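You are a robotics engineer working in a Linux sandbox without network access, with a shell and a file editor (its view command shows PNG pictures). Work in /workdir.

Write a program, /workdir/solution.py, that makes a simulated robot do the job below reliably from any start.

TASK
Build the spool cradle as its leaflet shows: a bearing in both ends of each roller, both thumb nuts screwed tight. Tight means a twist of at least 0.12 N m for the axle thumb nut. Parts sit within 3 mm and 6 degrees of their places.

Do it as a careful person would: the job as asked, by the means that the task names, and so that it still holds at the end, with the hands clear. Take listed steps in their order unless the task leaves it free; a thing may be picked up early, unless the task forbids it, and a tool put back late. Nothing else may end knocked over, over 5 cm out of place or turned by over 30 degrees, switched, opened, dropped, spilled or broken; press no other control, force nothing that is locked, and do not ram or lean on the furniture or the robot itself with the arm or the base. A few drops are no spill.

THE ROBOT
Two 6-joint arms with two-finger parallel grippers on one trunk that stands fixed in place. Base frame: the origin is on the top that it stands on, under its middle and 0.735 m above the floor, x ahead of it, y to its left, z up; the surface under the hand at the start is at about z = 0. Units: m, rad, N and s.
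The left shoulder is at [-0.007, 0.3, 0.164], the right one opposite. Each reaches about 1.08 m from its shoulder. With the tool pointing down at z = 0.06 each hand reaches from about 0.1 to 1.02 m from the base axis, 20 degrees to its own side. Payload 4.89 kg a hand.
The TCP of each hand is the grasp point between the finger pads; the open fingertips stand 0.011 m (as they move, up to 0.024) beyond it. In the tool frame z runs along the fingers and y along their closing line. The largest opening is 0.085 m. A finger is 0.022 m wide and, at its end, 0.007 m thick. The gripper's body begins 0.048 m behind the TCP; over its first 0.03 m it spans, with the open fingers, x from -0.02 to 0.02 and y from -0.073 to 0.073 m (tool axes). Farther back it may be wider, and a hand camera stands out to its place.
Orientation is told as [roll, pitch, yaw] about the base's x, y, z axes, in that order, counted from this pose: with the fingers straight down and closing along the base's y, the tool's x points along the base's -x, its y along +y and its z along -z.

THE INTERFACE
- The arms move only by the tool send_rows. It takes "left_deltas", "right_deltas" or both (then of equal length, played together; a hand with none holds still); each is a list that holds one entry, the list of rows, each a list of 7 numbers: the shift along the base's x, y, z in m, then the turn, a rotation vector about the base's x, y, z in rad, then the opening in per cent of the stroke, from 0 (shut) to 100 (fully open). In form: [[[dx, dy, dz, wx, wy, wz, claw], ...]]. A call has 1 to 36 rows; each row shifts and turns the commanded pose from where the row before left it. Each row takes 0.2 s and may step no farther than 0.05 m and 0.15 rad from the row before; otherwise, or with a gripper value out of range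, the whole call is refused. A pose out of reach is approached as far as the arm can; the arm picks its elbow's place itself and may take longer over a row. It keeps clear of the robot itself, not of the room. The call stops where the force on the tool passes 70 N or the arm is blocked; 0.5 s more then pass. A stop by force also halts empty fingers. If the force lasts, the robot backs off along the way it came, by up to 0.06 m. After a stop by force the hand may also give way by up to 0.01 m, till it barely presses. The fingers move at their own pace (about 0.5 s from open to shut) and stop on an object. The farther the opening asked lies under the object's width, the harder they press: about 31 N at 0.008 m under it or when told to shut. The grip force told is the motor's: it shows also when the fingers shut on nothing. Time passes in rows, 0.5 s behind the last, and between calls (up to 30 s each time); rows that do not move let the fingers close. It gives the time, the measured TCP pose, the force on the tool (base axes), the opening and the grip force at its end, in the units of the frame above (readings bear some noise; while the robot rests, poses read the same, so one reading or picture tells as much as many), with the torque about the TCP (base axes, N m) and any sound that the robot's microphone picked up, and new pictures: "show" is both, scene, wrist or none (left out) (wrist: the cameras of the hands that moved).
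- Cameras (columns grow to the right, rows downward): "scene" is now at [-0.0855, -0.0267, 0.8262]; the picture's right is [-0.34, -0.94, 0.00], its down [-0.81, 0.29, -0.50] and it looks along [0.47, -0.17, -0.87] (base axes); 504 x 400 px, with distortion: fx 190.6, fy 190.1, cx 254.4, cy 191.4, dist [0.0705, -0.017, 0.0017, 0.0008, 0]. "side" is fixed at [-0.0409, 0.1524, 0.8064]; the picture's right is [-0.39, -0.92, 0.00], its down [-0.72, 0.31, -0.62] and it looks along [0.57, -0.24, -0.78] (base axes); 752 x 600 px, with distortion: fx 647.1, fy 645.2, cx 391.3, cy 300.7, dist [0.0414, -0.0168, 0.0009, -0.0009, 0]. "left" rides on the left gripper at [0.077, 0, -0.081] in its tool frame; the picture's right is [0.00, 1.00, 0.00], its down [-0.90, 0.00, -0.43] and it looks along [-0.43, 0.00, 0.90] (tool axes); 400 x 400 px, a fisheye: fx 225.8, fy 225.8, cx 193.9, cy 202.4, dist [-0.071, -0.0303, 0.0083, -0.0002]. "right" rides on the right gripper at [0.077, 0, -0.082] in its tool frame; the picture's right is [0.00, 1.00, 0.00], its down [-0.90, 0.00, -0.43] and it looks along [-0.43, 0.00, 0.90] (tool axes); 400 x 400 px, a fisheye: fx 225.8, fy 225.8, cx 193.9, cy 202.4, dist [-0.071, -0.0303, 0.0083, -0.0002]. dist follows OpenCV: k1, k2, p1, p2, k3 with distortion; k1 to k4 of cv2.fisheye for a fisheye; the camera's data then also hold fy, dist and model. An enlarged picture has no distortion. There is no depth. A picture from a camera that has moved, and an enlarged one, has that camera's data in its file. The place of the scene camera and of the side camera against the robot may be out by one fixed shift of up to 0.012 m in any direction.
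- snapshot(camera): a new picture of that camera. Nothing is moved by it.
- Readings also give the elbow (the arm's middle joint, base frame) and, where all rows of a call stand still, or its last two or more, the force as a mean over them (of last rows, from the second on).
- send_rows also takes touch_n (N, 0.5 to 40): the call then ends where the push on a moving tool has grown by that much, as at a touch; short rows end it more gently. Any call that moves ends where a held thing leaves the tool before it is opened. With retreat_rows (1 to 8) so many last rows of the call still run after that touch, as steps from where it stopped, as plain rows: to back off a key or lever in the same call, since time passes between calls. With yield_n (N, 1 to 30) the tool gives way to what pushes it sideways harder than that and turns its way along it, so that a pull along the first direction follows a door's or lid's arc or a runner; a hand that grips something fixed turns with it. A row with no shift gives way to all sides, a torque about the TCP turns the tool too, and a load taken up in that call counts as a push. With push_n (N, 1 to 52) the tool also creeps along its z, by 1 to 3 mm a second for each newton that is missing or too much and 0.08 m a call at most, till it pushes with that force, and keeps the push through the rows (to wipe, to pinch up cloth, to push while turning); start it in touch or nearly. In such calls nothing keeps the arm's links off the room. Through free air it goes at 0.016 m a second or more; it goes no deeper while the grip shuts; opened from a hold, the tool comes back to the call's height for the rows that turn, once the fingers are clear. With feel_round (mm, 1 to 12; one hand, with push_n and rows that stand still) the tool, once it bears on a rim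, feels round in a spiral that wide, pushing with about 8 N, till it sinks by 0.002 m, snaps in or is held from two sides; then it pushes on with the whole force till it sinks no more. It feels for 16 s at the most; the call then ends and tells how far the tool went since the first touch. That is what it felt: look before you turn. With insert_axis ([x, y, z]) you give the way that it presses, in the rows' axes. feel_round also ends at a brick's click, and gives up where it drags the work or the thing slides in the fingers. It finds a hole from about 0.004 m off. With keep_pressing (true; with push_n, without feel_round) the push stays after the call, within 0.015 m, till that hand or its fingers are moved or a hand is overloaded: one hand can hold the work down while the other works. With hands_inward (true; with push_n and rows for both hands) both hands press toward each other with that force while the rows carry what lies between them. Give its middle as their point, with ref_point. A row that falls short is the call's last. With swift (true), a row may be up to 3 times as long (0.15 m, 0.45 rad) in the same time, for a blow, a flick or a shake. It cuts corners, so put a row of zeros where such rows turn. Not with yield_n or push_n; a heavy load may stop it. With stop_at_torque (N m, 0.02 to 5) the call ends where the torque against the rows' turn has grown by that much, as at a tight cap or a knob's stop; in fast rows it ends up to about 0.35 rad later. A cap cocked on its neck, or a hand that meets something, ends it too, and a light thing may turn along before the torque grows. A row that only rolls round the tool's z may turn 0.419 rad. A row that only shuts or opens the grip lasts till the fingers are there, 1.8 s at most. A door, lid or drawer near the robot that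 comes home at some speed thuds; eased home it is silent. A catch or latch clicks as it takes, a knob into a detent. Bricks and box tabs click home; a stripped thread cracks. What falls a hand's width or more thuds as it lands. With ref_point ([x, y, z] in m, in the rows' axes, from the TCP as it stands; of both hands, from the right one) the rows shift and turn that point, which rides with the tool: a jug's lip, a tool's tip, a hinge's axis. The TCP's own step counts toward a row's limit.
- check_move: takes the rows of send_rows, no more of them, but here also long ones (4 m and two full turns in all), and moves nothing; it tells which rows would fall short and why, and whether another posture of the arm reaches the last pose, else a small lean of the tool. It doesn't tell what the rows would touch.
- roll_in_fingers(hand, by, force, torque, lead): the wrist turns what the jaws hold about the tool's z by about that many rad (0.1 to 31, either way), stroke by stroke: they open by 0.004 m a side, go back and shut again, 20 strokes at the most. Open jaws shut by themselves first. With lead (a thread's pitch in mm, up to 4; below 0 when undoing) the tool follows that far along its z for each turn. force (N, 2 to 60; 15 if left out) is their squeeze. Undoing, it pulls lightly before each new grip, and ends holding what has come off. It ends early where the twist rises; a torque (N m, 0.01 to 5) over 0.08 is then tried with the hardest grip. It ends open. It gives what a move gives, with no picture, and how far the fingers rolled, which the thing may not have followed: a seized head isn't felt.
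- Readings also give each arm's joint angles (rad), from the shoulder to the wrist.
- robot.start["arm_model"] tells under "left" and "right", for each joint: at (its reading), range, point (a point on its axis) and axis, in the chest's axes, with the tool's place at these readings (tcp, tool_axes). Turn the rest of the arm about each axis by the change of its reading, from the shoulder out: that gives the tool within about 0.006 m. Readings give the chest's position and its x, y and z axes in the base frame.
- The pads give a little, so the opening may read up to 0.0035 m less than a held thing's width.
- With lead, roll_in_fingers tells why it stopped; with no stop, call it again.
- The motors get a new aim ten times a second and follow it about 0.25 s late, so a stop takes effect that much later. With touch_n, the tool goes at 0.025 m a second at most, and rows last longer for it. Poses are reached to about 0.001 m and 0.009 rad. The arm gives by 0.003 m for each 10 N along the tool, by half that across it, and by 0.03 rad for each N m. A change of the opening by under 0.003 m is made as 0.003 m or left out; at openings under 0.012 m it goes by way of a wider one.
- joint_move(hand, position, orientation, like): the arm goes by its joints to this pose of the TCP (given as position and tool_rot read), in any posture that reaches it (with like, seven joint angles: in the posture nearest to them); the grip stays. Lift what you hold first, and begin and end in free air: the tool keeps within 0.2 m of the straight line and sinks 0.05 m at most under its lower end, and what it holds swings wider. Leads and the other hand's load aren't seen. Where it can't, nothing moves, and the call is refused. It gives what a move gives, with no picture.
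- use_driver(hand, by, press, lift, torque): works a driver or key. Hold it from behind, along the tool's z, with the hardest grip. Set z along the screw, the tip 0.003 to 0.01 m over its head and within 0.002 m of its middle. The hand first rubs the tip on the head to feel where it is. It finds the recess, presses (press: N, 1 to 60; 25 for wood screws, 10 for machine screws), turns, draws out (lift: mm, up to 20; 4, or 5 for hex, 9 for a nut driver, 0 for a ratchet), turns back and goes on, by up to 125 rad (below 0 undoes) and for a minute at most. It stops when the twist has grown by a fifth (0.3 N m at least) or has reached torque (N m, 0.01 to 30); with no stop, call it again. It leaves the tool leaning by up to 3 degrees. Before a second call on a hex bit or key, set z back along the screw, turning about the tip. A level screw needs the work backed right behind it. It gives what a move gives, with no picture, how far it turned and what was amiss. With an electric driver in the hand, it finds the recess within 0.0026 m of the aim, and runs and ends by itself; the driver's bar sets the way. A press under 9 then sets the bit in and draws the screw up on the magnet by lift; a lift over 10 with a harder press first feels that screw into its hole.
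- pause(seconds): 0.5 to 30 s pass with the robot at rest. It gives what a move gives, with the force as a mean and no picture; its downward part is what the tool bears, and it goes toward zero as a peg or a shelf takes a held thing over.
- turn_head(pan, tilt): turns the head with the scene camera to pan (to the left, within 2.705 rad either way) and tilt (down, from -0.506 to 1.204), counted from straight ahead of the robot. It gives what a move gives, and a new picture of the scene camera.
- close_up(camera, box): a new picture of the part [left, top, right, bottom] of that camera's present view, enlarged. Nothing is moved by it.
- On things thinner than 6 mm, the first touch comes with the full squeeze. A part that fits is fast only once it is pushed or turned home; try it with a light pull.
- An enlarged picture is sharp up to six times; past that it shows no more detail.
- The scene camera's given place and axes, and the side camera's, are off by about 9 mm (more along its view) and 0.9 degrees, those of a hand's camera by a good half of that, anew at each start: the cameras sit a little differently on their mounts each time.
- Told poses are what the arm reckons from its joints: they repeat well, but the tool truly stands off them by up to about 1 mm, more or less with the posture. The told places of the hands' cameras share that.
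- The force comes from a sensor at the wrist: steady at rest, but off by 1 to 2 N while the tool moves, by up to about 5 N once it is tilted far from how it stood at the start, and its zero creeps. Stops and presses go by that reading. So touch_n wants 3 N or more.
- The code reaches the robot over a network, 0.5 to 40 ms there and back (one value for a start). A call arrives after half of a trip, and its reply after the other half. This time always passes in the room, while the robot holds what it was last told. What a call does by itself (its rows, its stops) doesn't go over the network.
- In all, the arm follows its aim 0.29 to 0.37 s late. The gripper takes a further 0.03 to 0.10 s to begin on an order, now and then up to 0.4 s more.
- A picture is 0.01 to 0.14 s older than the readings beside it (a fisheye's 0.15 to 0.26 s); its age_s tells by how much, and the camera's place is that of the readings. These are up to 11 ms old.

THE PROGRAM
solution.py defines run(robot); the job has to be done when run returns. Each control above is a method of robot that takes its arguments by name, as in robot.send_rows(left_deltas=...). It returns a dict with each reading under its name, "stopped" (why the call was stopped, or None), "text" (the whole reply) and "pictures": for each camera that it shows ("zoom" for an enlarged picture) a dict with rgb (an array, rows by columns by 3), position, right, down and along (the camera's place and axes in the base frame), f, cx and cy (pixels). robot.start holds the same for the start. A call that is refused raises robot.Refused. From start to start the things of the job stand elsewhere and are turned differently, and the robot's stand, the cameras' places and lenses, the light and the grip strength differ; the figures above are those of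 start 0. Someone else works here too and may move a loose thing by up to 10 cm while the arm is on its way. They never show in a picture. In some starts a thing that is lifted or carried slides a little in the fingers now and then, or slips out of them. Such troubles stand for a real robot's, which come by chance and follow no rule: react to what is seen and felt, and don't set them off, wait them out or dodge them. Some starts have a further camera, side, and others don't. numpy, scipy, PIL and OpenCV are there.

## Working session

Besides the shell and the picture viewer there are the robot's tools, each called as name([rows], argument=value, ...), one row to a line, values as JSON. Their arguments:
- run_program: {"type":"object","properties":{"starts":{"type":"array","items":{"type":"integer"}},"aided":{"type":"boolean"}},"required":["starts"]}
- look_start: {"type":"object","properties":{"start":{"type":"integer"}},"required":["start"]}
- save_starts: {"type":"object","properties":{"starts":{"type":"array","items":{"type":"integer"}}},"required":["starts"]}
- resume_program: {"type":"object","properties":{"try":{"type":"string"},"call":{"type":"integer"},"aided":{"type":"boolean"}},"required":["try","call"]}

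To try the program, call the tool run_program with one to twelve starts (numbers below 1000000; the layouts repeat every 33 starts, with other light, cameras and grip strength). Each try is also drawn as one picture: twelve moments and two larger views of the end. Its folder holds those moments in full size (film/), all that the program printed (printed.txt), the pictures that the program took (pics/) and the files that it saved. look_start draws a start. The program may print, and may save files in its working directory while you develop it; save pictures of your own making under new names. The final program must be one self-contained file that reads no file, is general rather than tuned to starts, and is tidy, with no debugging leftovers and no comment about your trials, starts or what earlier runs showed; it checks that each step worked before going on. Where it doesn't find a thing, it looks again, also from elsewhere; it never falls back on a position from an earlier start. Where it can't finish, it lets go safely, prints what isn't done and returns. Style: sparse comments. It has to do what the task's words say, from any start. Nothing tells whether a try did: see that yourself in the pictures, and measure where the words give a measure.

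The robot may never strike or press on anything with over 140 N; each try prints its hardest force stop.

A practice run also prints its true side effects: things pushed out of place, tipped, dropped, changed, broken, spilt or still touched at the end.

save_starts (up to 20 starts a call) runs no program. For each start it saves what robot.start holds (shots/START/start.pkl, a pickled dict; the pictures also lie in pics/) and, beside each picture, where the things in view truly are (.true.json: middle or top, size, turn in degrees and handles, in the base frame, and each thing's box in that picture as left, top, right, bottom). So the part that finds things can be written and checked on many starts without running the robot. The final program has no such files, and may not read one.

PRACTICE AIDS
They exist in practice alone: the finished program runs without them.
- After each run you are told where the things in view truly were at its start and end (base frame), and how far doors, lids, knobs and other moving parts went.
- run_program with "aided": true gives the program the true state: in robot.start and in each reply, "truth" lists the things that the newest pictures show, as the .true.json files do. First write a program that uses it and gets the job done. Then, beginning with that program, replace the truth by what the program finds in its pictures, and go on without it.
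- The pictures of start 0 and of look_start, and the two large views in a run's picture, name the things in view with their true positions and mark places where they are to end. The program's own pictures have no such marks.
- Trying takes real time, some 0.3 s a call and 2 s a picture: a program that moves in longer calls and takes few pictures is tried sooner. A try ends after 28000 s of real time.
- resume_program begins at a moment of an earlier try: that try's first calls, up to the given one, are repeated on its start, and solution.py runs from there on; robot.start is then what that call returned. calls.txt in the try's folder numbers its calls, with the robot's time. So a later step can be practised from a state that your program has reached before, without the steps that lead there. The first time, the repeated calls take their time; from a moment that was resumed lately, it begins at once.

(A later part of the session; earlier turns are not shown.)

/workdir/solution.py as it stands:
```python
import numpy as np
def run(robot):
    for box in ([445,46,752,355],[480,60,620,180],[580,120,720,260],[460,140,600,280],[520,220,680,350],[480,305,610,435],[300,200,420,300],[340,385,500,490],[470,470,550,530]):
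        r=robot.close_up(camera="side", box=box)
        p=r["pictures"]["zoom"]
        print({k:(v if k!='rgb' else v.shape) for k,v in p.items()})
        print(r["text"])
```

View /workdir/runs/003_start0/pics/001_zoom.png

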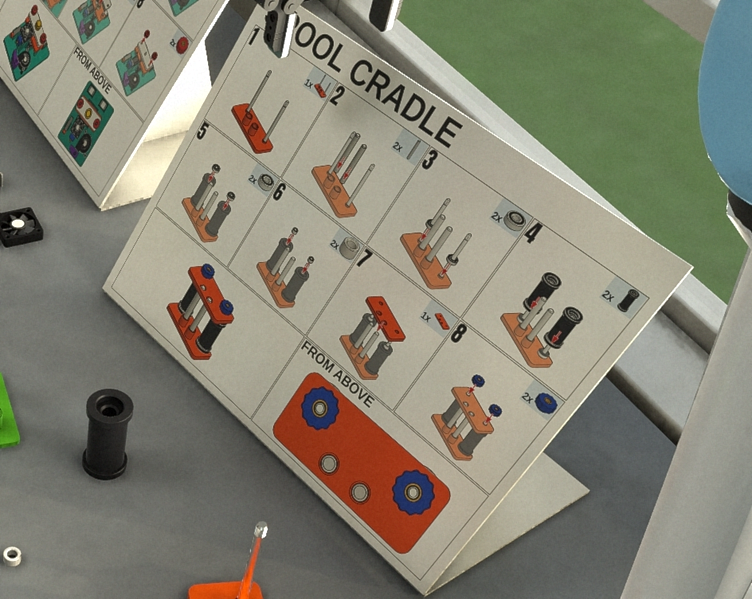

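View /workdir/runs/003_start0/pics/002_zoom.png

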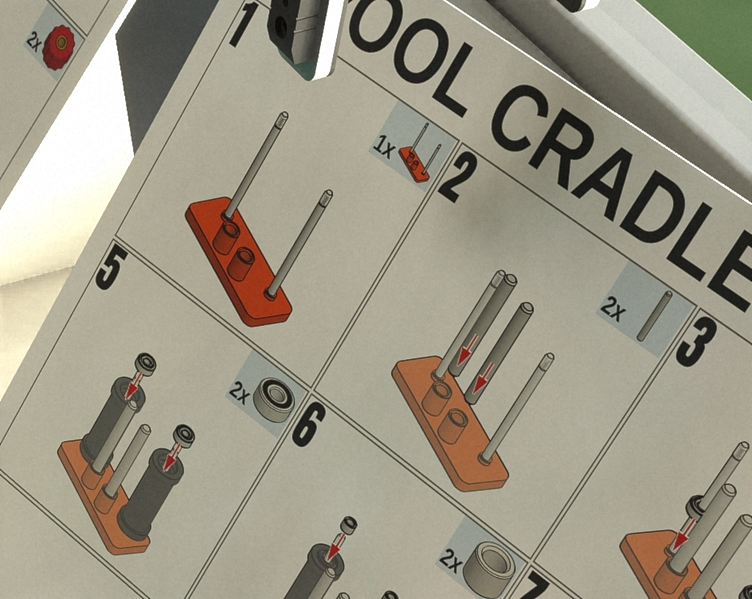

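View /workdir/runs/003_start0/pics/003_zoom.png

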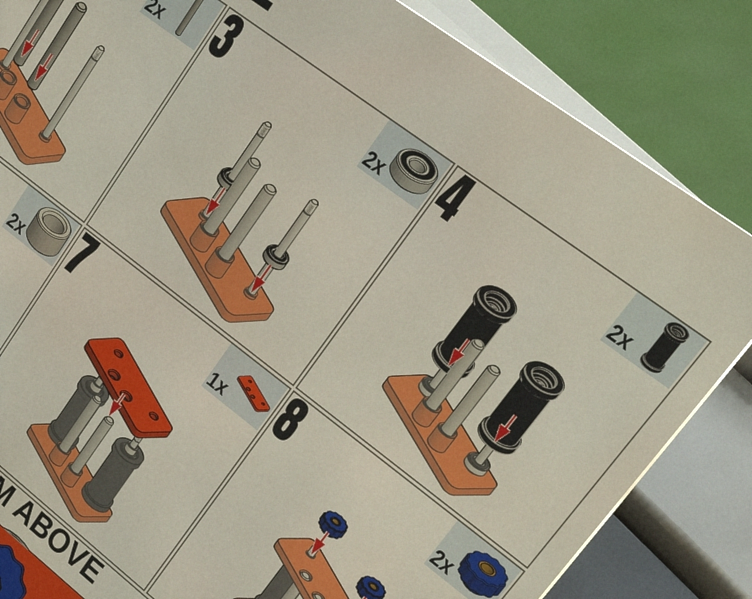

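View /workdir/runs/003_start0/pics/004_zoom.png

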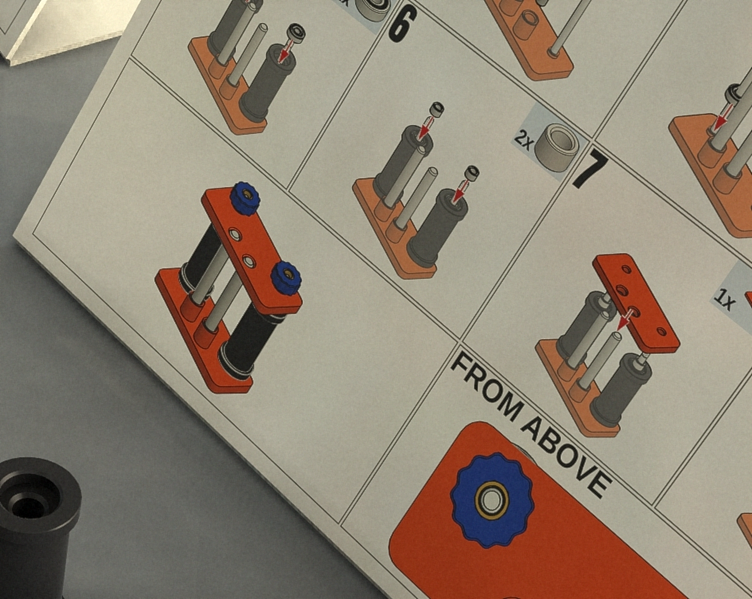

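View /workdir/runs/003_start0/pics/006_zoom.png

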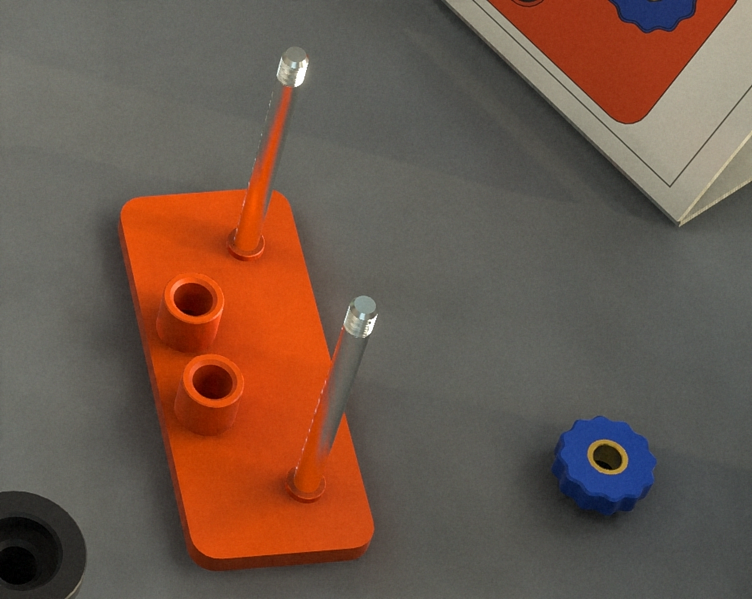

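View /workdir/runs/003_start0/pics/007_zoom.png

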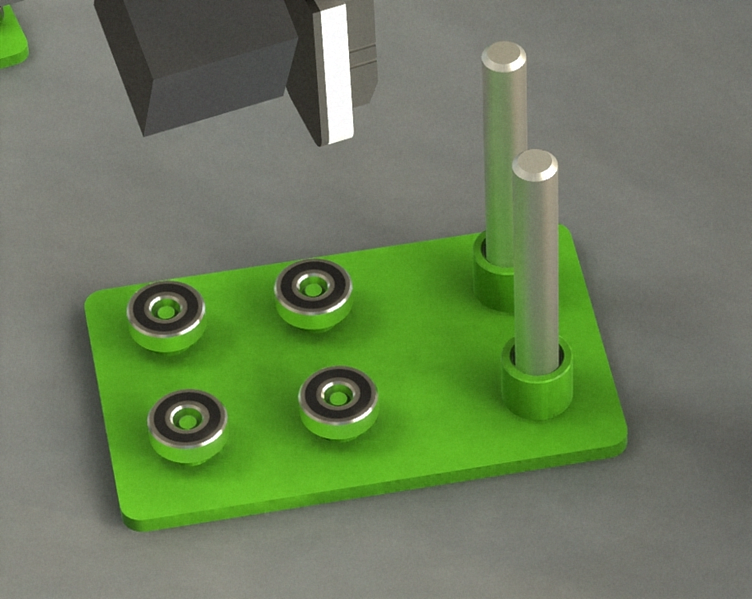

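View /workdir/runs/003_start0/pics/008_zoom.png

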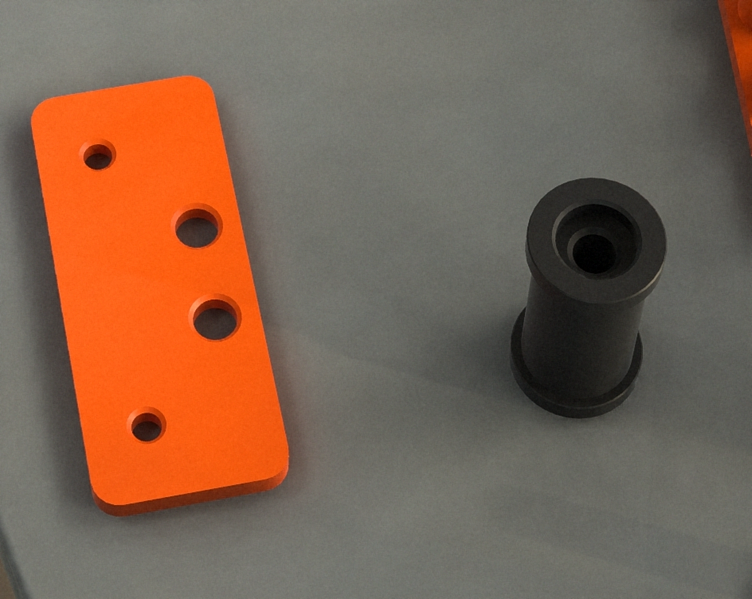

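```bash
cd /workdir; cat > /tmp/m.py <<'EOF'
import json,glob,cv2,numpy as np,pickle,os
for s in range(12):
    th={}
    seen=[]
    for cam in ['side','scene','left','right']:
        f=f'shots/{s}/pics/000_{cam}.true.json'
        if os.path.exists(f):
            for t in json.load(open(f))['things']:
                k=(t['name'],tuple(t['centre']))
                if k not in th: th[k]=t
    d=pickle.load(open(f'shots/{s}/start.pkl','rb'))
    print('START',s,d['left_position'],d['right_position'],d['head pan, tilt'],d['pictures']['scene']['position'],d['pictures']['scene']['f'],d['pictures']['scene']['rgb'].shape,d['pictures']['left']['f'],d['pictures']['left']['rgb'].shape,d['pictures']['left'].get('model'), d['chest position'])
    for k,t in sorted(th.items()):
        if t['name'] in('sealed roller bearing',): continue
        print('   ',t['name'],t['centre'],t['size'],t['yaw'])
ims=[cv2.resize(cv2.imread(f'shots/{s}/pics/000_side.png'),(500,400),interpolation=cv2.INTER_AREA) for s in range(12)]
cv2.imwrite('/tmp/a.png',np.vstack([np.hstack(ims[i*3:i*3+3]) for i in range(4)]))
ims=[cv2.resize(cv2.imread(f'shots/{s}/pics/000_scene.png'),(500,400),interpolation=cv2.INTER_AREA) for s in range(12)]
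cv2.imwrite('/tmp/b.png',np.vstack([np.hstack(ims[i*3:i*3+3]) for i in range(4)]))
EOF
python3 /tmp/m.py
```

```text
START 0 [0.4733, 0.035, 0.2923] [0.6552, -0.4177, 0.29] [-0.344, 1.045] [-0.0855 -0.0267  0.8262] 190.6 (400, 504, 3) 225.8 (400, 400, 3) fisheye [0.0001, -0.0001, 0.1641]
    axle spacer [0.187, -0.104, 0.004] [0.014, 0.012, 0.008] 37.0
    axle spacer [0.483, -0.078, 0.004] [0.014, 0.012, 0.008] 151.0
    axle thumb nut [0.255, -0.28, 0.007] [0.029, 0.029, 0.014] 3.0
    axle thumb nut [0.517, 0.023, 0.007] [0.029, 0.029, 0.014] -107.0
    bearing rack [0.648, -0.073, 0.011] [0.088, 0.142, 0.021] 169.0
    brace bar [0.618, -0.117, 0.051] [0.012, 0.012, 0.091] 169.0
    brace bar [0.659, -0.125, 0.051] [0.012, 0.012, 0.091] 169.0
    cradle cheek [0.339, 0.022, 0.004] [0.132, 0.056, 0.008] -13.0
    cradle frame [0.33, -0.197, 0.055] [0.132, 0.056, 0.11] 162.0
    flanged roller [0.272, -0.082, 0.036] [0.038, 0.038, 0.072] -114.0
    flanged roller [0.544, -0.19, 0.036] [0.038, 0.038, 0.072] 123.0
    spool cradle leaflet [0.546, -0.414, 0.133] [0.42, 0.193, 0.265] -170.0
START 1 [0.4673, 0.0802, 0.3427] [0.4727, -0.4327, 0.3064] [-0.093, 1.04] [-0.0807 -0.0073  0.8267] 258.9 (400, 504, 3) 225.8 (400, 400, 3) fisheye [-0.0001, -0.0001, 0.1641]
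    axle spacer [0.167, -0.181, 0.004] [0.014, 0.012, 0.008] 98.0
    axle spacer [0.567, -0.17, 0.004] [0.014, 0.012, 0.008] -30.0
    axle thumb nut [0.179, -0.058, 0.007] [0.029, 0.029, 0.014] 76.0
    axle thumb nut [0.253, -0.206, 0.007] [0.029, 0.029, 0.014] 168.0
    bearing rack [0.625, -0.031, 0.011] [0.088, 0.142, 0.021] 168.0
    brace bar [0.594, -0.075, 0.051] [0.012, 0.012, 0.091] 168.0
    brace bar [0.635, -0.083, 0.051] [0.012, 0.012, 0.091] 168.0
    cradle cheek [0.436, -0.027, 0.004] [0.132, 0.056, 0.008] -173.0
    cradle frame [0.456, -0.16, 0.055] [0.132, 0.056, 0.11] -135.0
    flanged roller [0.312, -0.028, 0.036] [0.038, 0.038, 0.072] 169.0
    flanged roller [0.333, -0.108, 0.036] [0.038, 0.038, 0.072] -117.0
    spool cradle leaflet [0.404, -0.403, 0.133] [0.42, 0.193, 0.265] 164.0
START 2 [0.5341, 0.172, 0.3262] [0.6128, -0.4822, 0.2698] [-0.023, 1.056] [-0.0817 -0.0017  0.8254] 253.2 (400, 504, 3) 225.8 (400, 400, 3) fisheye [-0.0002, -0.0001, 0.1641]
    axle spacer [0.306, -0.182, 0.004] [0.014, 0.012, 0.008] -169.0
    axle spacer [0.529, 0.042, 0.004] [0.014, 0.012, 0.008] -58.0
    axle thumb nut [0.318, -0.025, 0.007] [0.029, 0.029, 0.014] -89.0
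    axle thumb nut [0.339, 0.025, 0.007] [0.029, 0.029, 0.014] -11.0
    brace bar [0.563, -0.147, 0.051] [0.012, 0.012, 0.091] 162.0
    brace bar [0.603, -0.159, 0.051] [0.012, 0.012, 0.091] 162.0
    cradle cheek [0.422, 0.009, 0.004] [0.132, 0.056, 0.008] -73.0
    cradle frame [0.449, -0.113, 0.055] [0.132, 0.056, 0.11] 10.0
    flanged roller [0.174, -0.041, 0.036] [0.038, 0.038, 0.072] 10.0
    flanged roller [0.309, -0.113, 0.036] [0.038, 0.038, 0.072] -123.0
    spool cradle leaflet [0.522, -0.384, 0.133] [0.42, 0.193, 0.265] -164.0
    square fan [0.85, -0.245, 0.005] [0.041, 0.041, 0.01] 175.0
START 3 [0.5541, 0.0868, 0.3049] [0.6086, -0.3914, 0.3472] [-0.117, 1.044] [-0.0811 -0.0093  0.8264] 249.2 (400, 504, 3) 225.8 (400, 400, 3) fisheye [0.0, -0.0, 0.1639]
    axle spacer [0.271, -0.099, 0.004] [0.014, 0.012, 0.008] 144.0
    axle spacer [0.349, -0.114, 0.004] [0.014, 0.012, 0.008] 60.0
    axle thumb nut [0.159, 0.006, 0.007] [0.029, 0.029, 0.014] 30.0
    axle thumb nut [0.415, -0.074, 0.007] [0.029, 0.029, 0.014] 85.0
    bearing rack [0.644, -0.024, 0.011] [0.088, 0.142, 0.021] 164.0
    brace bar [0.61, -0.065, 0.051] [0.012, 0.012, 0.091] 164.0
    brace bar [0.65, -0.077, 0.051] [0.012, 0.012, 0.091] 164.0
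    cradle cheek [0.482, 0.008, 0.004] [0.132, 0.056, 0.008] 1.0
    cradle frame [0.48, -0.164, 0.055] [0.132, 0.056, 0.11] -20.0
    flanged roller [0.274, 0.006, 0.036] [0.038, 0.038, 0.072] 23.0
    flanged roller [0.291, -0.2, 0.036] [0.038, 0.038, 0.072] -150.0
    spool cradle leaflet [0.498, -0.403, 0.133] [0.42, 0.193, 0.265] 172.0
START 4 [0.4485, 0.1553, 0.2745] [0.6536, -0.282, 0.2717] [-0.415, 1.105] [-0.0924 -0.0298  0.8216] 222.5 (400, 504, 3) 225.8 (400, 400, 3) fisheye [0.0, 0.0001, 0.164]
    axle spacer [0.455, -0.158, 0.004] [0.014, 0.012, 0.008] 56.0
    axle spacer [0.461, -0.045, 0.004] [0.014, 0.012, 0.008] -91.0
    axle thumb nut [0.22, -0.218, 0.007] [0.029, 0.029, 0.014] -177.0
    axle thumb nut [0.353, 0.053, 0.007] [0.029, 0.029, 0.014] 125.0
    bearing rack [0.658, -0.029, 0.011] [0.088, 0.142, 0.021] -162.0
    brace bar [0.652, -0.082, 0.051] [0.012, 0.012, 0.091] -162.0
    brace bar [0.692, -0.069, 0.051] [0.012, 0.012, 0.091] -162.0
    cradle cheek [0.528, -0.025, 0.004] [0.132, 0.056, 0.008] 94.0
    cradle frame [0.553, -0.172, 0.055] [0.132, 0.056, 0.11] -16.0
    flanged roller [0.247, 0.029, 0.036] [0.038, 0.038, 0.072] 4.0
    flanged roller [0.357, -0.182, 0.036] [0.038, 0.038, 0.072] 32.0
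    spool cradle leaflet [0.517, -0.356, 0.133] [0.42, 0.193, 0.265] -174.0
START 5 [0.5405, 0.1483, 0.2894] [0.6564, -0.4308, 0.2668] [-0.07, 1.058] [-0.082  -0.0054  0.8252] 195.5 (400, 504, 3) 225.8 (400, 400, 3) fisheye [-0.0001, 0.0, 0.164]
    axle spacer [0.166, 0.035, 0.004] [0.014, 0.012, 0.008] -111.0
    axle spacer [0.265, 0.054, 0.004] [0.014, 0.012, 0.008] 109.0
    axle thumb nut [0.176, -0.1, 0.007] [0.029, 0.029, 0.014] -13.0
    axle thumb nut [0.247, -0.005, 0.007] [0.029, 0.029, 0.014] 15.0
    bearing rack [0.605, -0.025, 0.011] [0.088, 0.142, 0.021] 152.0
    brace bar [0.563, -0.059, 0.051] [0.012, 0.012, 0.091] 152.0
    brace bar [0.601, -0.078, 0.051] [0.012, 0.012, 0.091] 152.0
    cradle cheek [0.42, -0.005, 0.004] [0.132, 0.056, 0.008] 21.0
    cradle frame [0.326, -0.176, 0.055] [0.132, 0.056, 0.11] 170.0
    flanged roller [0.251, -0.094, 0.036] [0.038, 0.038, 0.072] 35.0
    flanged roller [0.511, -0.191, 0.036] [0.038, 0.038, 0.072] 161.0
    spool cradle leaflet [0.427, -0.42, 0.133] [0.42, 0.193, 0.265] 164.0
START 6 [0.5611, 0.007, 0.341] [0.4667, -0.4237, 0.3187] [-0.084, 1.044] [-0.0809 -0.0067  0.8263] 228.5 (400, 504, 3) 225.8 (400, 400, 3) fisheye [-0.0, 0.0, 0.164]
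    axle spacer [0.357, -0.085, 0.004] [0.014, 0.012, 0.008] 80.0
    axle spacer [0.531, -0.217, 0.004] [0.014, 0.012, 0.008] 3.0
    axle thumb nut [0.253, 0.01, 0.007] [0.029, 0.029, 0.014] 109.0
    axle thumb nut [0.439, 0.071, 0.007] [0.029, 0.029, 0.014] -126.0
    bearing rack [0.624, -0.146, 0.011] [0.088, 0.142, 0.021] -167.0
    brace bar [0.615, -0.199, 0.051] [0.012, 0.012, 0.091] -167.0
    brace bar [0.656, -0.189, 0.051] [0.012, 0.012, 0.091] -167.0
    cradle cheek [0.454, -0.04, 0.004] [0.132, 0.056, 0.008] -140.0
    cradle frame [0.449, -0.193, 0.055] [0.132, 0.056, 0.11] -101.0
    flanged roller [0.172, -0.04, 0.036] [0.038, 0.038, 0.072] -86.0
    flanged roller [0.233, -0.193, 0.036] [0.038, 0.038, 0.072] -120.0
    spool cradle leaflet [0.545, -0.411, 0.133] [0.42, 0.193, 0.265] -179.0
START 7 [0.5445, 0.1335, 0.3423] [0.6352, -0.4029, 0.3416] [-0.021, 1.042] [-0.0804 -0.0017  0.8266] 190.7 (400, 504, 3) 225.8 (400, 400, 3) fisheye [-0.0001, 0.0001, 0.164]
    axle spacer [0.274, -0.028, 0.004] [0.014, 0.012, 0.008] -130.0
    axle spacer [0.341, 0.001, 0.004] [0.014, 0.012, 0.008] 114.0
    axle thumb nut [0.241, -0.164, 0.007] [0.029, 0.029, 0.014] -163.0
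    axle thumb nut [0.345, -0.044, 0.007] [0.029, 0.029, 0.014] -28.0
    bearing rack [0.637, -0.036, 0.011] [0.088, 0.142, 0.021] -176.0
    brace bar [0.62, -0.086, 0.051] [0.012, 0.012, 0.091] -176.0
    brace bar [0.662, -0.083, 0.051] [0.012, 0.012, 0.091] -176.0
    cradle cheek [0.504, 0.021, 0.004] [0.132, 0.056, 0.008] -3.0
    cradle frame [0.421, -0.166, 0.055] [0.132, 0.056, 0.11] 46.0
    flanged roller [0.177, -0.176, 0.036] [0.038, 0.038, 0.072] 151.0
    flanged roller [0.496, -0.054, 0.036] [0.038, 0.038, 0.072] -115.0
    spool cradle leaflet [0.392, -0.406, 0.133] [0.42, 0.193, 0.265] 163.0
START 8 [0.3618, 0.1411, 0.3487] [0.6533, -0.2817, 0.2714] [-0.037, 1.023] [-0.0789 -0.0029  0.8281] 220.1 (400, 504, 3) 225.8 (400, 400, 3) fisheye [-0.0, -0.0001, 0.1641]
    axle spacer [0.483, 0.073, 0.004] [0.014, 0.012, 0.008] 143.0
    axle spacer [0.56, 0.055, 0.004] [0.014, 0.012, 0.008] 169.0
    axle thumb nut [0.232, -0.201, 0.007] [0.029, 0.029, 0.014] -105.0
    axle thumb nut [0.342, 0.106, 0.007] [0.029, 0.029, 0.014] -172.0
    bearing rack [0.656, -0.091, 0.011] [0.088, 0.142, 0.021] 147.0
    brace bar [0.612, -0.121, 0.051] [0.012, 0.012, 0.091] 147.0
    brace bar [0.647, -0.144, 0.051] [0.012, 0.012, 0.091] 147.0
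    cradle cheek [0.37, -0.033, 0.004] [0.132, 0.056, 0.008] -104.0
    cradle frame [0.499, -0.093, 0.055] [0.132, 0.056, 0.11] 105.0
    flanged roller [0.207, 0.002, 0.036] [0.038, 0.038, 0.072] -98.0
    flanged roller [0.241, -0.126, 0.036] [0.038, 0.038, 0.072] -41.0
    spool cradle leaflet [0.535, -0.357, 0.133] [0.42, 0.193, 0.265] -168.0
START 9 [0.5384, 0.1565, 0.3188] [0.6752, -0.3743, 0.2497] [-0.332, 1.07] [-0.0872 -0.0251  0.8244] 236.7 (400, 504, 3) 225.8 (400, 400, 3) fisheye [-0.0, 0.0, 0.164]
    axle spacer [0.168, 0.04, 0.004] [0.014, 0.012, 0.008] 3.0
    axle spacer [0.473, -0.031, 0.004] [0.014, 0.012, 0.008] -78.0
    axle thumb nut [0.251, -0.066, 0.007] [0.029, 0.029, 0.014] -126.0
    axle thumb nut [0.492, -0.213, 0.007] [0.029, 0.029, 0.014] 44.0
    brace bar [0.6, -0.126, 0.051] [0.012, 0.012, 0.091] -159.0
    brace bar [0.639, -0.111, 0.051] [0.012, 0.012, 0.091] -159.0
    cradle cheek [0.359, 0.004, 0.004] [0.132, 0.056, 0.008] -178.0
    cradle frame [0.4, -0.108, 0.055] [0.132, 0.056, 0.11] 1.0
    flanged roller [0.188, -0.23, 0.036] [0.038, 0.038, 0.072] -79.0
    flanged roller [0.316, -0.237, 0.036] [0.038, 0.038, 0.072] 76.0
    spool cradle leaflet [0.501, -0.397, 0.133] [0.42, 0.193, 0.265] 178.0
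    square fan [0.85, -0.245, 0.005] [0.041, 0.041, 0.01] 175.0
START 10 [0.5355, 0.168, 0.3285] [0.5715, -0.3564, 0.2553] [-0.148, 1.025] [-0.08   -0.012   0.8278] 204.4 (400, 504, 3) 225.8 (400, 400, 3) fisheye [-0.0, 0.0002, 0.1639]
    axle spacer [0.254, -0.036, 0.004] [0.014, 0.012, 0.008] 34.0
    axle spacer [0.598, -0.007, 0.004] [0.014, 0.012, 0.008] 141.0
    axle thumb nut [0.301, -0.156, 0.007] [0.029, 0.029, 0.014] -158.0
    axle thumb nut [0.307, 0.05, 0.007] [0.029, 0.029, 0.014] -92.0
    bearing rack [0.621, -0.127, 0.011] [0.088, 0.142, 0.021] -166.0
    brace bar [0.612, -0.18, 0.051] [0.012, 0.012, 0.091] -166.0
    brace bar [0.653, -0.169, 0.051] [0.012, 0.012, 0.091] -166.0
    cradle cheek [0.407, -0.006, 0.004] [0.132, 0.056, 0.008] -178.0
    cradle frame [0.379, -0.089, 0.055] [0.132, 0.056, 0.11] 0.0
    flanged roller [0.184, -0.068, 0.036] [0.038, 0.038, 0.072] 27.0
    flanged roller [0.418, -0.187, 0.036] [0.038, 0.038, 0.072] 93.0
    spool cradle leaflet [0.458, -0.419, 0.133] [0.42, 0.193, 0.265] -176.0
START 11 [0.5542, 0.0882, 0.3224] [0.6532, -0.2821, 0.2722] [-0.087, 1.035] [-0.0803 -0.007   0.827 ] 254.2 (400, 504, 3) 225.8 (400, 400, 3) fisheye [-0.0, 0.0001, 0.1639]
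    axle spacer [0.246, -0.112, 0.004] [0.014, 0.012, 0.008] 46.0
    axle spacer [0.265, -0.038, 0.004] [0.014, 0.012, 0.008] 92.0
    axle thumb nut [0.161, -0.04, 0.007] [0.029, 0.029, 0.014] -51.0
    axle thumb nut [0.518, -0.154, 0.007] [0.029, 0.029, 0.014] -97.0
    bearing rack [0.654, -0.177, 0.011] [0.088, 0.142, 0.021] 164.0
    brace bar [0.621, -0.218, 0.051] [0.012, 0.012, 0.091] 164.0
    brace bar [0.661, -0.23, 0.051] [0.012, 0.012, 0.091] 164.0
    cradle cheek [0.385, 0.045, 0.004] [0.132, 0.056, 0.008] 11.0
    cradle frame [0.386, -0.152, 0.055] [0.132, 0.056, 0.11] 54.0
    flanged roller [0.238, -0.168, 0.036] [0.038, 0.038, 0.072] -113.0
    flanged roller [0.266, 0.05, 0.036] [0.038, 0.038, 0.072] -143.0
    square fan [0.85, -0.245, 0.005] [0.041, 0.041, 0.01] 175.0
```

View /tmp/a.png

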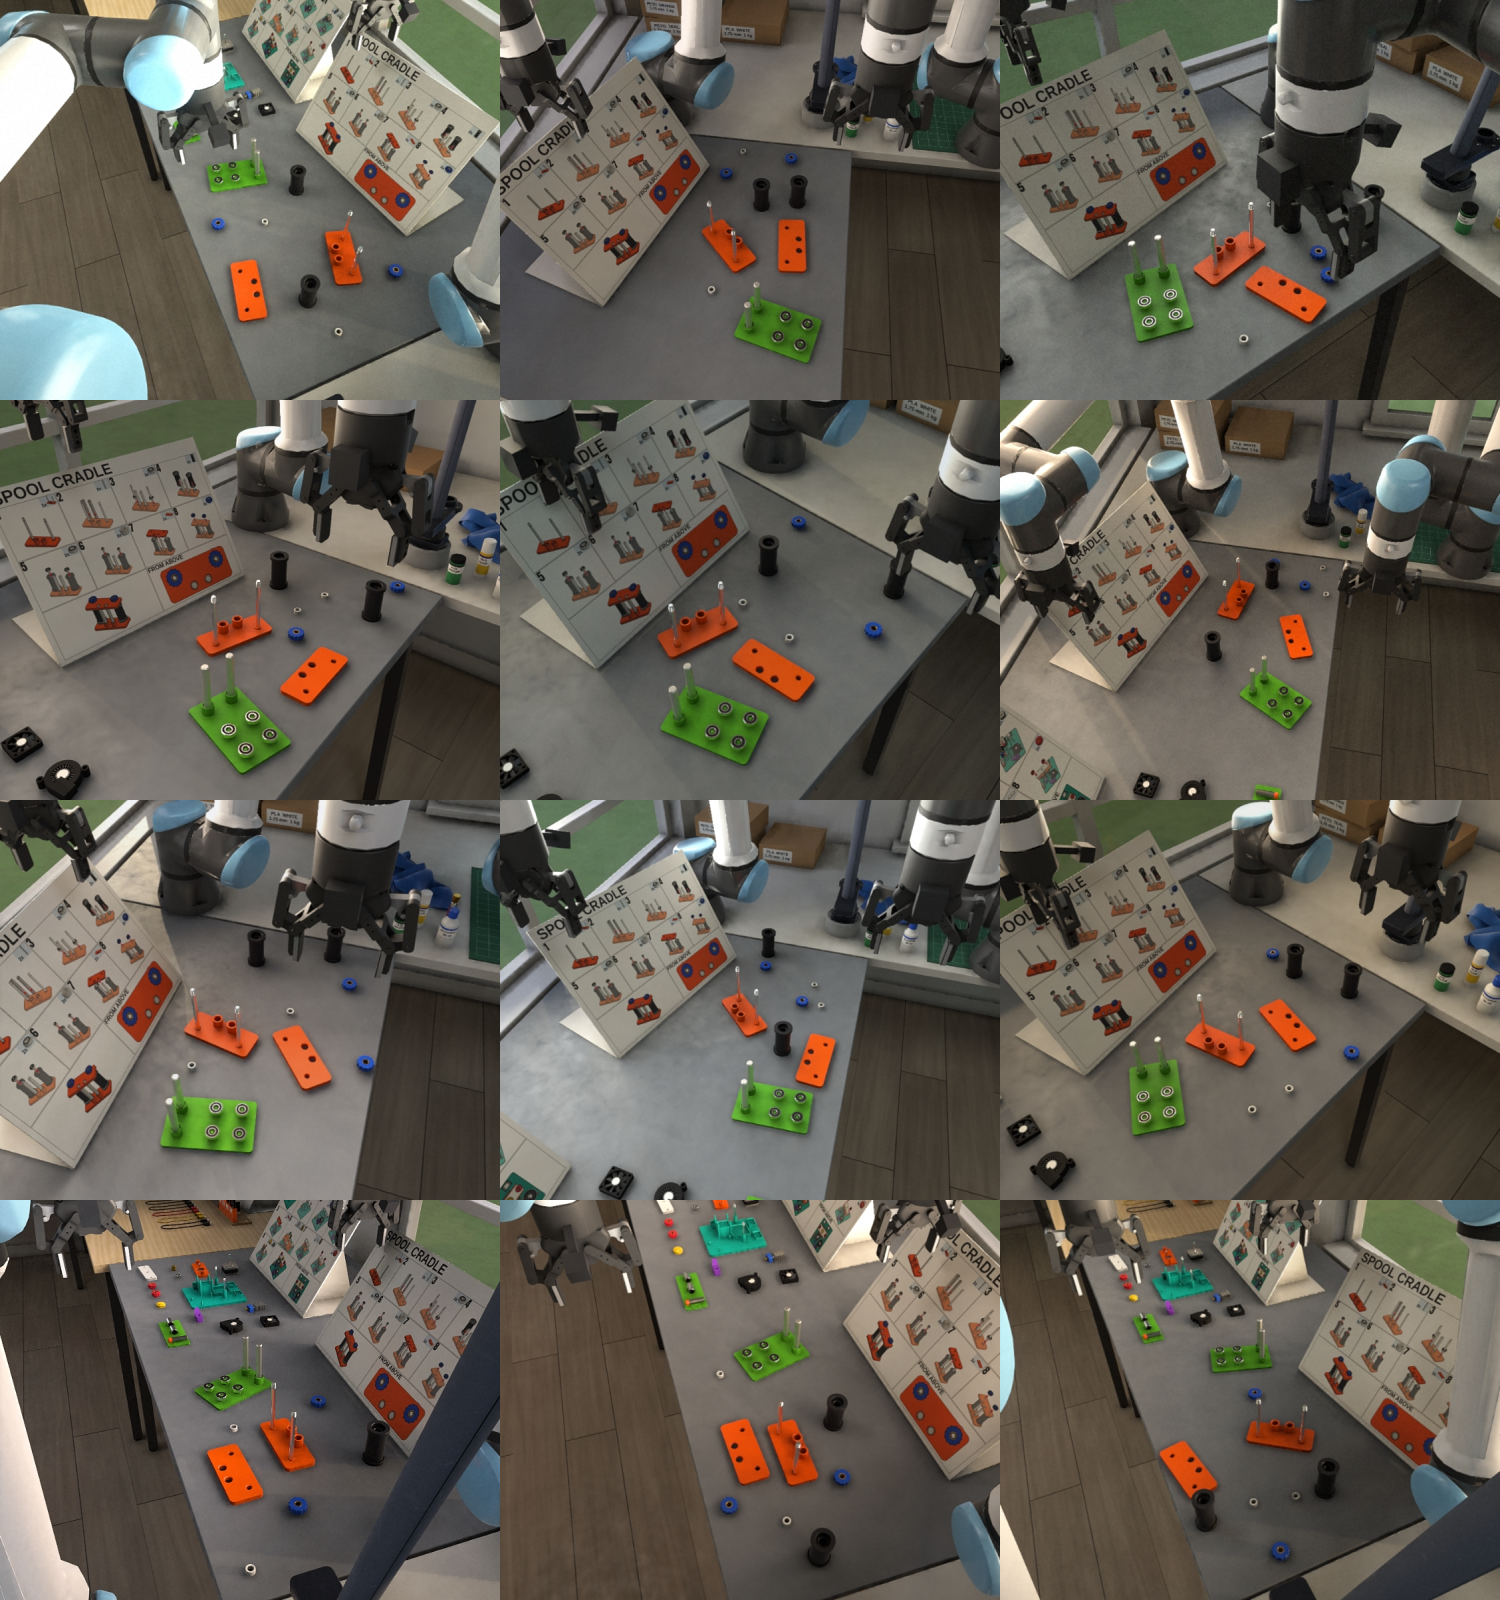

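View /tmp/b.png

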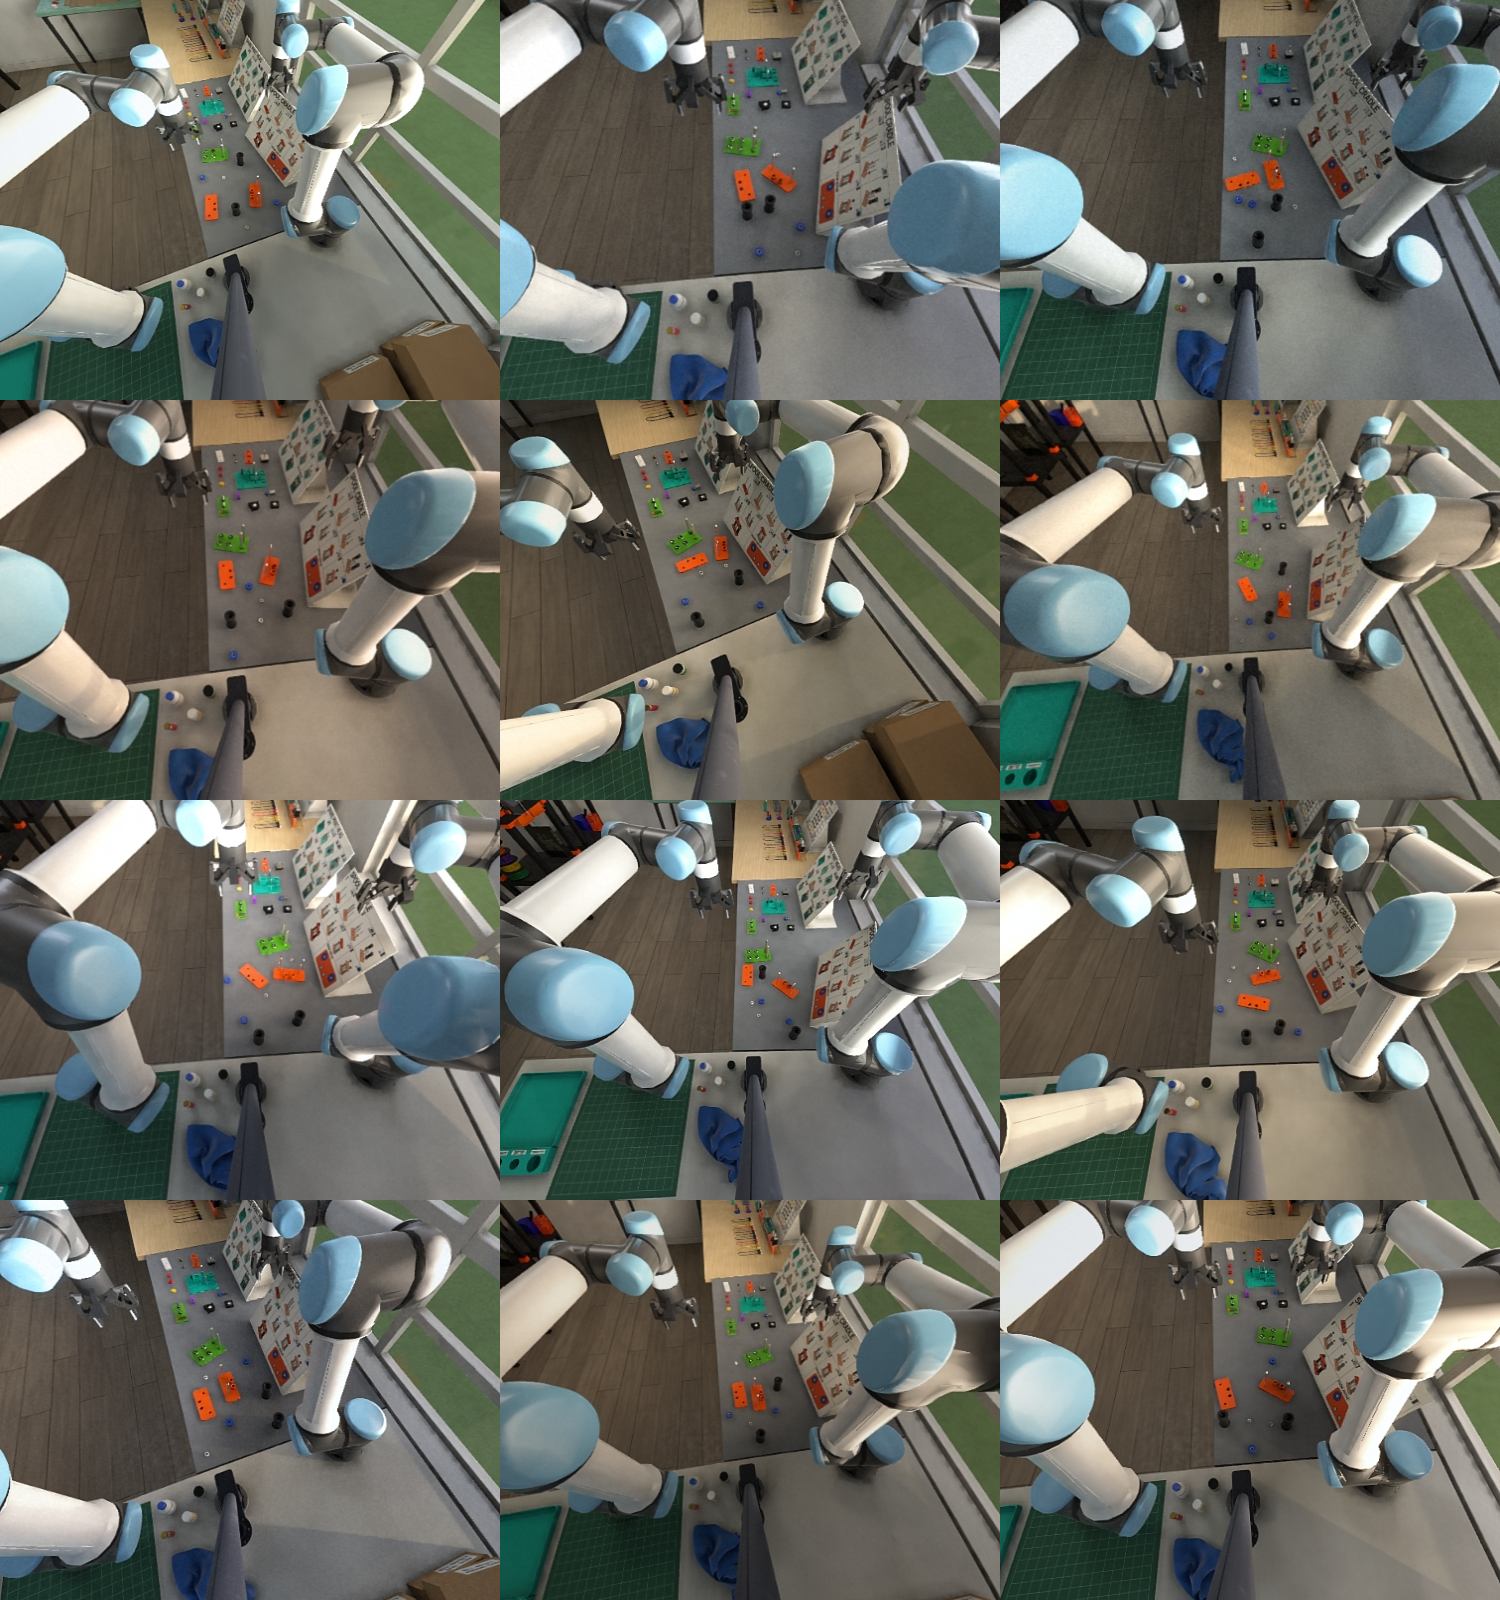

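```bash
mkdir -p /workdir/dev; cd /workdir; cat > dev/base.py <<'EOF'
import numpy as np, pickle, time
from scipy.spatial.transform import Rotation as Rot
np.set_printoptions(precision=4, suppress=True, linewidth=160)
R0 = np.diag([-1.0, 1.0, -1.0])
def ori(yaw, pitch=0.0):
    return Rot.from_euler('z', yaw) * Rot.from_euler('y', pitch)
class Arm:
    def __init__(s, robot, side):
        s.robot, s.side = robot, side
        s.last = robot.start
        s.claw = s.last[side+'_opening']
        s.sync()
    def sync(s):
        s.p = np.array(s.last[s.side+'_position']); s.r = Rot.from_euler('xyz', s.last[s.side+'_tool_rot'])
    @property
    def pos(s): return np.array(s.last[s.side+'_position'])
    def rep(s, tag=''):
        l = s.last; h = s.side
        print(tag, 't', l['time'], 'p', l[h+'_position'], 'cmd', s.p, 'r', l[h+'_tool_rot'], 'F', l[h+'_ft_force'], 'T', l[h+'_wrist_torque'], 'open', l[h+'_opening'], 'g', l[h+'_gripper_force'], 'stop', l['stopped'])
    def go(s, p=None, r=None, w=None, step=0.04, n=1, tag='', still=0, **kw):
        p = s.p if p is None else np.array(p, float)
        r = s.r if r is None else r
        if w is not None: s.claw = w
        d = p - s.p; rv = (r * s.r.inv()).as_rotvec()
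        n = max(n, int(np.ceil(np.linalg.norm(d)/step)), int(np.ceil(np.linalg.norm(rv)/0.14)))
        c = float(np.clip(s.claw/0.085*100, 0, 100))
        rows = [list(d/n)+list(rv/n)+[c]]*n + [[0]*6+[c]]*still
        while rows:
            s.last = s.robot.send_rows(**{s.side+'_deltas': [rows[:36]]}, **kw)
            rows = rows[36:]
            if s.last['stopped']: break
        s.p, s.r = p, r
        s.rep(tag)
        if s.last['stopped'] or 'push_n' in kw or 'yield_n' in kw:
            print(s.last['text'])
            s.sync()
        return s.last
EOF
cat > dev/e1.py <<'EOF'
def proj(pic, X):
    d = np.array(X) - pic['position']
    x, y, z = d @ pic['right'], d @ pic['down'], d @ pic['along']
    r = np.hypot(x, y); th = np.arctan2(r, z); k = pic['dist']
    td = th*(1+k[0]*th**2+k[1]*th**4+k[2]*th**6+k[3]*th**8)
    return pic['cx']+pic['f']*td*x/r, pic['cy']+pic['f']*td*y/r
def run(robot):
    L = Arm(robot, 'left')
    c = np.array([0.33, -0.197, 0.0])
    r = L.go([0.35, -0.1, 0.25], ori(0), show='wrist')
    print(r['text']); print(r.keys())
    for yaw in (0, -0.8, -1.6, -2.4):
        r = L.go(c+[0,0,0.17]+ori(yaw).apply([0.02,0,0]), ori(yaw), still=2, show='wrist')
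        print(r['left_joint angles'])
        pic = r['pictures']['left']
        u, v = proj(pic, c+[0,0,0.04])
        for h in (100, 50):
            z = robot.close_up(camera='left', box=[u-h, v-h, u+h, v+h])
            print(u, v, h, {k:(x if k!='rgb' else x.shape) for k,x in z['pictures']['zoom'].items()}, z['text'], z.keys())
        robot.close_up(camera='side', box=[350,100,700,450])
    L.go(w=0.022, still=2, show='wrist')
    z = robot.close_up(camera='left', box=[100, 200, 300, 400])
    print({k:(x if k!='rgb' else x.shape) for k,x in z['pictures']['zoom'].items()})
    L.go([0.42,-0.05,0.2], ori(-1.2))
    for w in (0.085, 0.07, 0.056, 0.038, 0.029, 0.022, 0.012, 0.0):
        L.go([0.42,-0.075,0.04], w=w, still=2)
        L.go([0.42,-0.075,0.0], step=0.002, touch_n=4, tag='touch %.3f'%w)
    L.go([0.42,-0.075,0.04], w=0.022, show='both')
    robot.close_up(camera='side', box=[300,100,600,400])
EOF
cat dev/base.py dev/e1.py > solution.py
```

```text
(no output)
```

run_program(starts=[0], aided=true)

```text
start 0: the program ran to its end; ended at 50 s after 38 calls; force stops 0; side effects: none; picture: runs/004_start0/film.png
truly, at the start (base frame, m): cradle frame middle [0.33, -0.197, 0.055], turned 162.0 degrees; sealed roller bearing middle [0.678, -0.029, 0.015], turned 169.0 degrees; sealed roller bearing middle [0.637, -0.021, 0.015], turned 169.0 degrees; sealed roller bearing middle [0.67, -0.07, 0.015], turned 169.0 degrees; sealed roller bearing middle [0.629, -0.062, 0.015], turned 169.0 degrees; flanged roller middle [0.272, -0.082, 0.036], turned -114.0 degrees; axle spacer middle [0.483, -0.078, 0.004], turned 151.0 degrees; brace bar middle [0.659, -0.125, 0.051], turned 169.0 degrees; flanged roller middle [0.544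, -0.19, 0.036], turned 123.0 degrees; axle spacer middle [0.187, -0.104, 0.004], turned 37.0 degrees; brace bar middle [0.618, -0.117, 0.051], turned 169.0 degrees; cradle cheek middle [0.339, 0.022, 0.004], turned -13.0 degrees; axle thumb nut middle [0.517, 0.023, 0.007], turned -107.0 degrees; axle thumb nut middle [0.255, -0.28, 0.007], turned 3.0 degrees; spool cradle leaflet middle [0.546, -0.414, 0.133], turned -170.0 degrees; bearing rack middle [0.648, -0.073, 0.011], turned 169.0 degrees
truly, at the end (base frame, m): cradle frame middle [0.33, -0.197, 0.055], turned 162.0 degrees; sealed roller bearing middle [0.678, -0.029, 0.015], turned 169.0 degrees; sealed roller bearing middle [0.637, -0.021, 0.015], turned 169.0 degrees; sealed roller bearing middle [0.67, -0.07, 0.015], turned 169.0 degrees; sealed roller bearing middle [0.629, -0.062, 0.015], turned 169.0 degrees; flanged roller middle [0.272, -0.082, 0.036], turned -114.0 degrees; axle spacer middle [0.483, -0.078, 0.004], turned 151.0 degrees; brace bar middle [0.659, -0.125, 0.051], turned 169.0 degrees; flanged roller middle [0.544, -0.19, 0.036], turned 123.0 degrees; axle spacer middle [0.187, -0.104, 0.004], turned 37.0 degrees; brace bar middle [0.618, -0.117, 0.051], turned 169.0 degrees; cradle cheek middle [0.339, 0.022, 0.004], turned -13.0 degrees; axle thumb nut middle [0.517, 0.023, 0.007], turned -107.0 degrees; axle thumb nut middle [0.255, -0.28, 0.007], turned 3.0 degrees; bearing rack middle [0.648, -0.073, 0.011], turned 169.0 degrees; spool cradle leaflet middle [0.546, -0.414, 0.133], turned -170.0 degrees
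 -1.202]
left_ft_force: [0.0, 0.2, 0.6]
left_wrist_torque: [-0.05, -0.01, 0.01]
left_opening: 0.0124
left_gripper_force: 0.0
left_joint angles: [0.721, 0.518, 0.0, 1.803, 2.32, 1.571, -0.482]
left_elbow: [0.2141, 0.2759, 0.533]
right_position: [0.6552, -0.4177, 0.29]
right_tool_rot: [0.0, 0.0, 0.0]
right_ft_force: [0.1, 0.4, -0.3]
right_wrist_torque: [-0.06, 0.01, 0.0]
right_opening: 0.0851
right_gripper_force: 0.1
right_joint angles: [-0.223, 0.215, 0.0, 1.477, 1.691, 1.571, -0.223]
right_elbow: [0.15, -0.4329, 0.5791]
left joints allow a turn about the tool's z of: [2.443, -3.491]
chest position: [0.0001, -0.0001, 0.1641]
chest axes: [[1.0, 0.0, 0.0], [0.0, 1.0, 0.0], [0.0, 0.0, 1.0]]
head pan, tilt: [-0.344, 1.045]
stopped in row 10 (left hand): the force on the tool changed by as much as was asked; the commanded pose now lies on the row's line, as far along as the tool got
 t 46.3 p [0.4199, -0.0749, 0.0404] cmd [ 0.42  -0.075  0.04 ] r [-0.002, 0.002, -1.201] F [-0.6, -0.5, -0.7] T [0.05, -0.09, -0.01] open 0.0 g 23.5 stop None
touch 0.000 t 49.0 p [0.42, -0.0744, 0.0234] cmd [ 0.42  -0.075  0.   ] r [-0.002, 0.001, -1.203] F [-0.2, 0.2, 0.5] T [-0.05, -0.01, 0.0] open 0.0 g 23.4 stop stopped in row 11 (left hand): the force on the tool changed by as much as was asked; the commanded pose now lies on the row's line, as far along as the tool got
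time: 49.0
left_position: [0.42, -0.0744, 0.0234]
left_tool_rot: [-0.002, 0.001, -1.203]
left_ft_force: [-0.2, 0.2, 0.5]
left_wrist_torque: [-0.05, -0.01, 0.0]
left_opening: 0.0
left_gripper_force: 23.4
left_joint angles: [0.721, 0.52, 0.0, 1.801, 2.318, 1.571, -0.48]
left_elbow: [0.2139, 0.2758, 0.5329]
right_position: [0.6552, -0.4177, 0.29]
right_tool_rot: [0.0, 0.0, 0.0]
right_ft_force: [0.3, -0.3, 0.0]
right_wrist_torque: [0.05, 0.04, 0.01]
right_opening: 0.0851
right_gripper_force: 0.1
right_joint angles: [-0.223, 0.215, 0.0, 1.477, 1.691, 1.571, -0.223]
right_elbow: [0.15, -0.4329, 0.5791]
left joints allow a turn about the tool's z of: [2.443, -3.491]
chest position: [0.0001, -0.0001, 0.1641]
chest axes: [[1.0, 0.0, 0.0], [0.0, 1.0, 0.0], [0.0, 0.0, 1.0]]
head pan, tilt: [-0.344, 1.045]
stopped in row 11 (left hand): the force on the tool changed by as much as was asked; the commanded pose now lies on the row's line, as far along as the tool got
 t 49.8 p [0.4196, -0.0755, 0.0401] cmd [ 0.42  -0.075  0.04 ] r [-0.002, 0.001, -1.203] F [-0.5, -0.2, -0.2] T [0.04, -0.05, -0.03] open 0.0221 g 0.1 stop None
```

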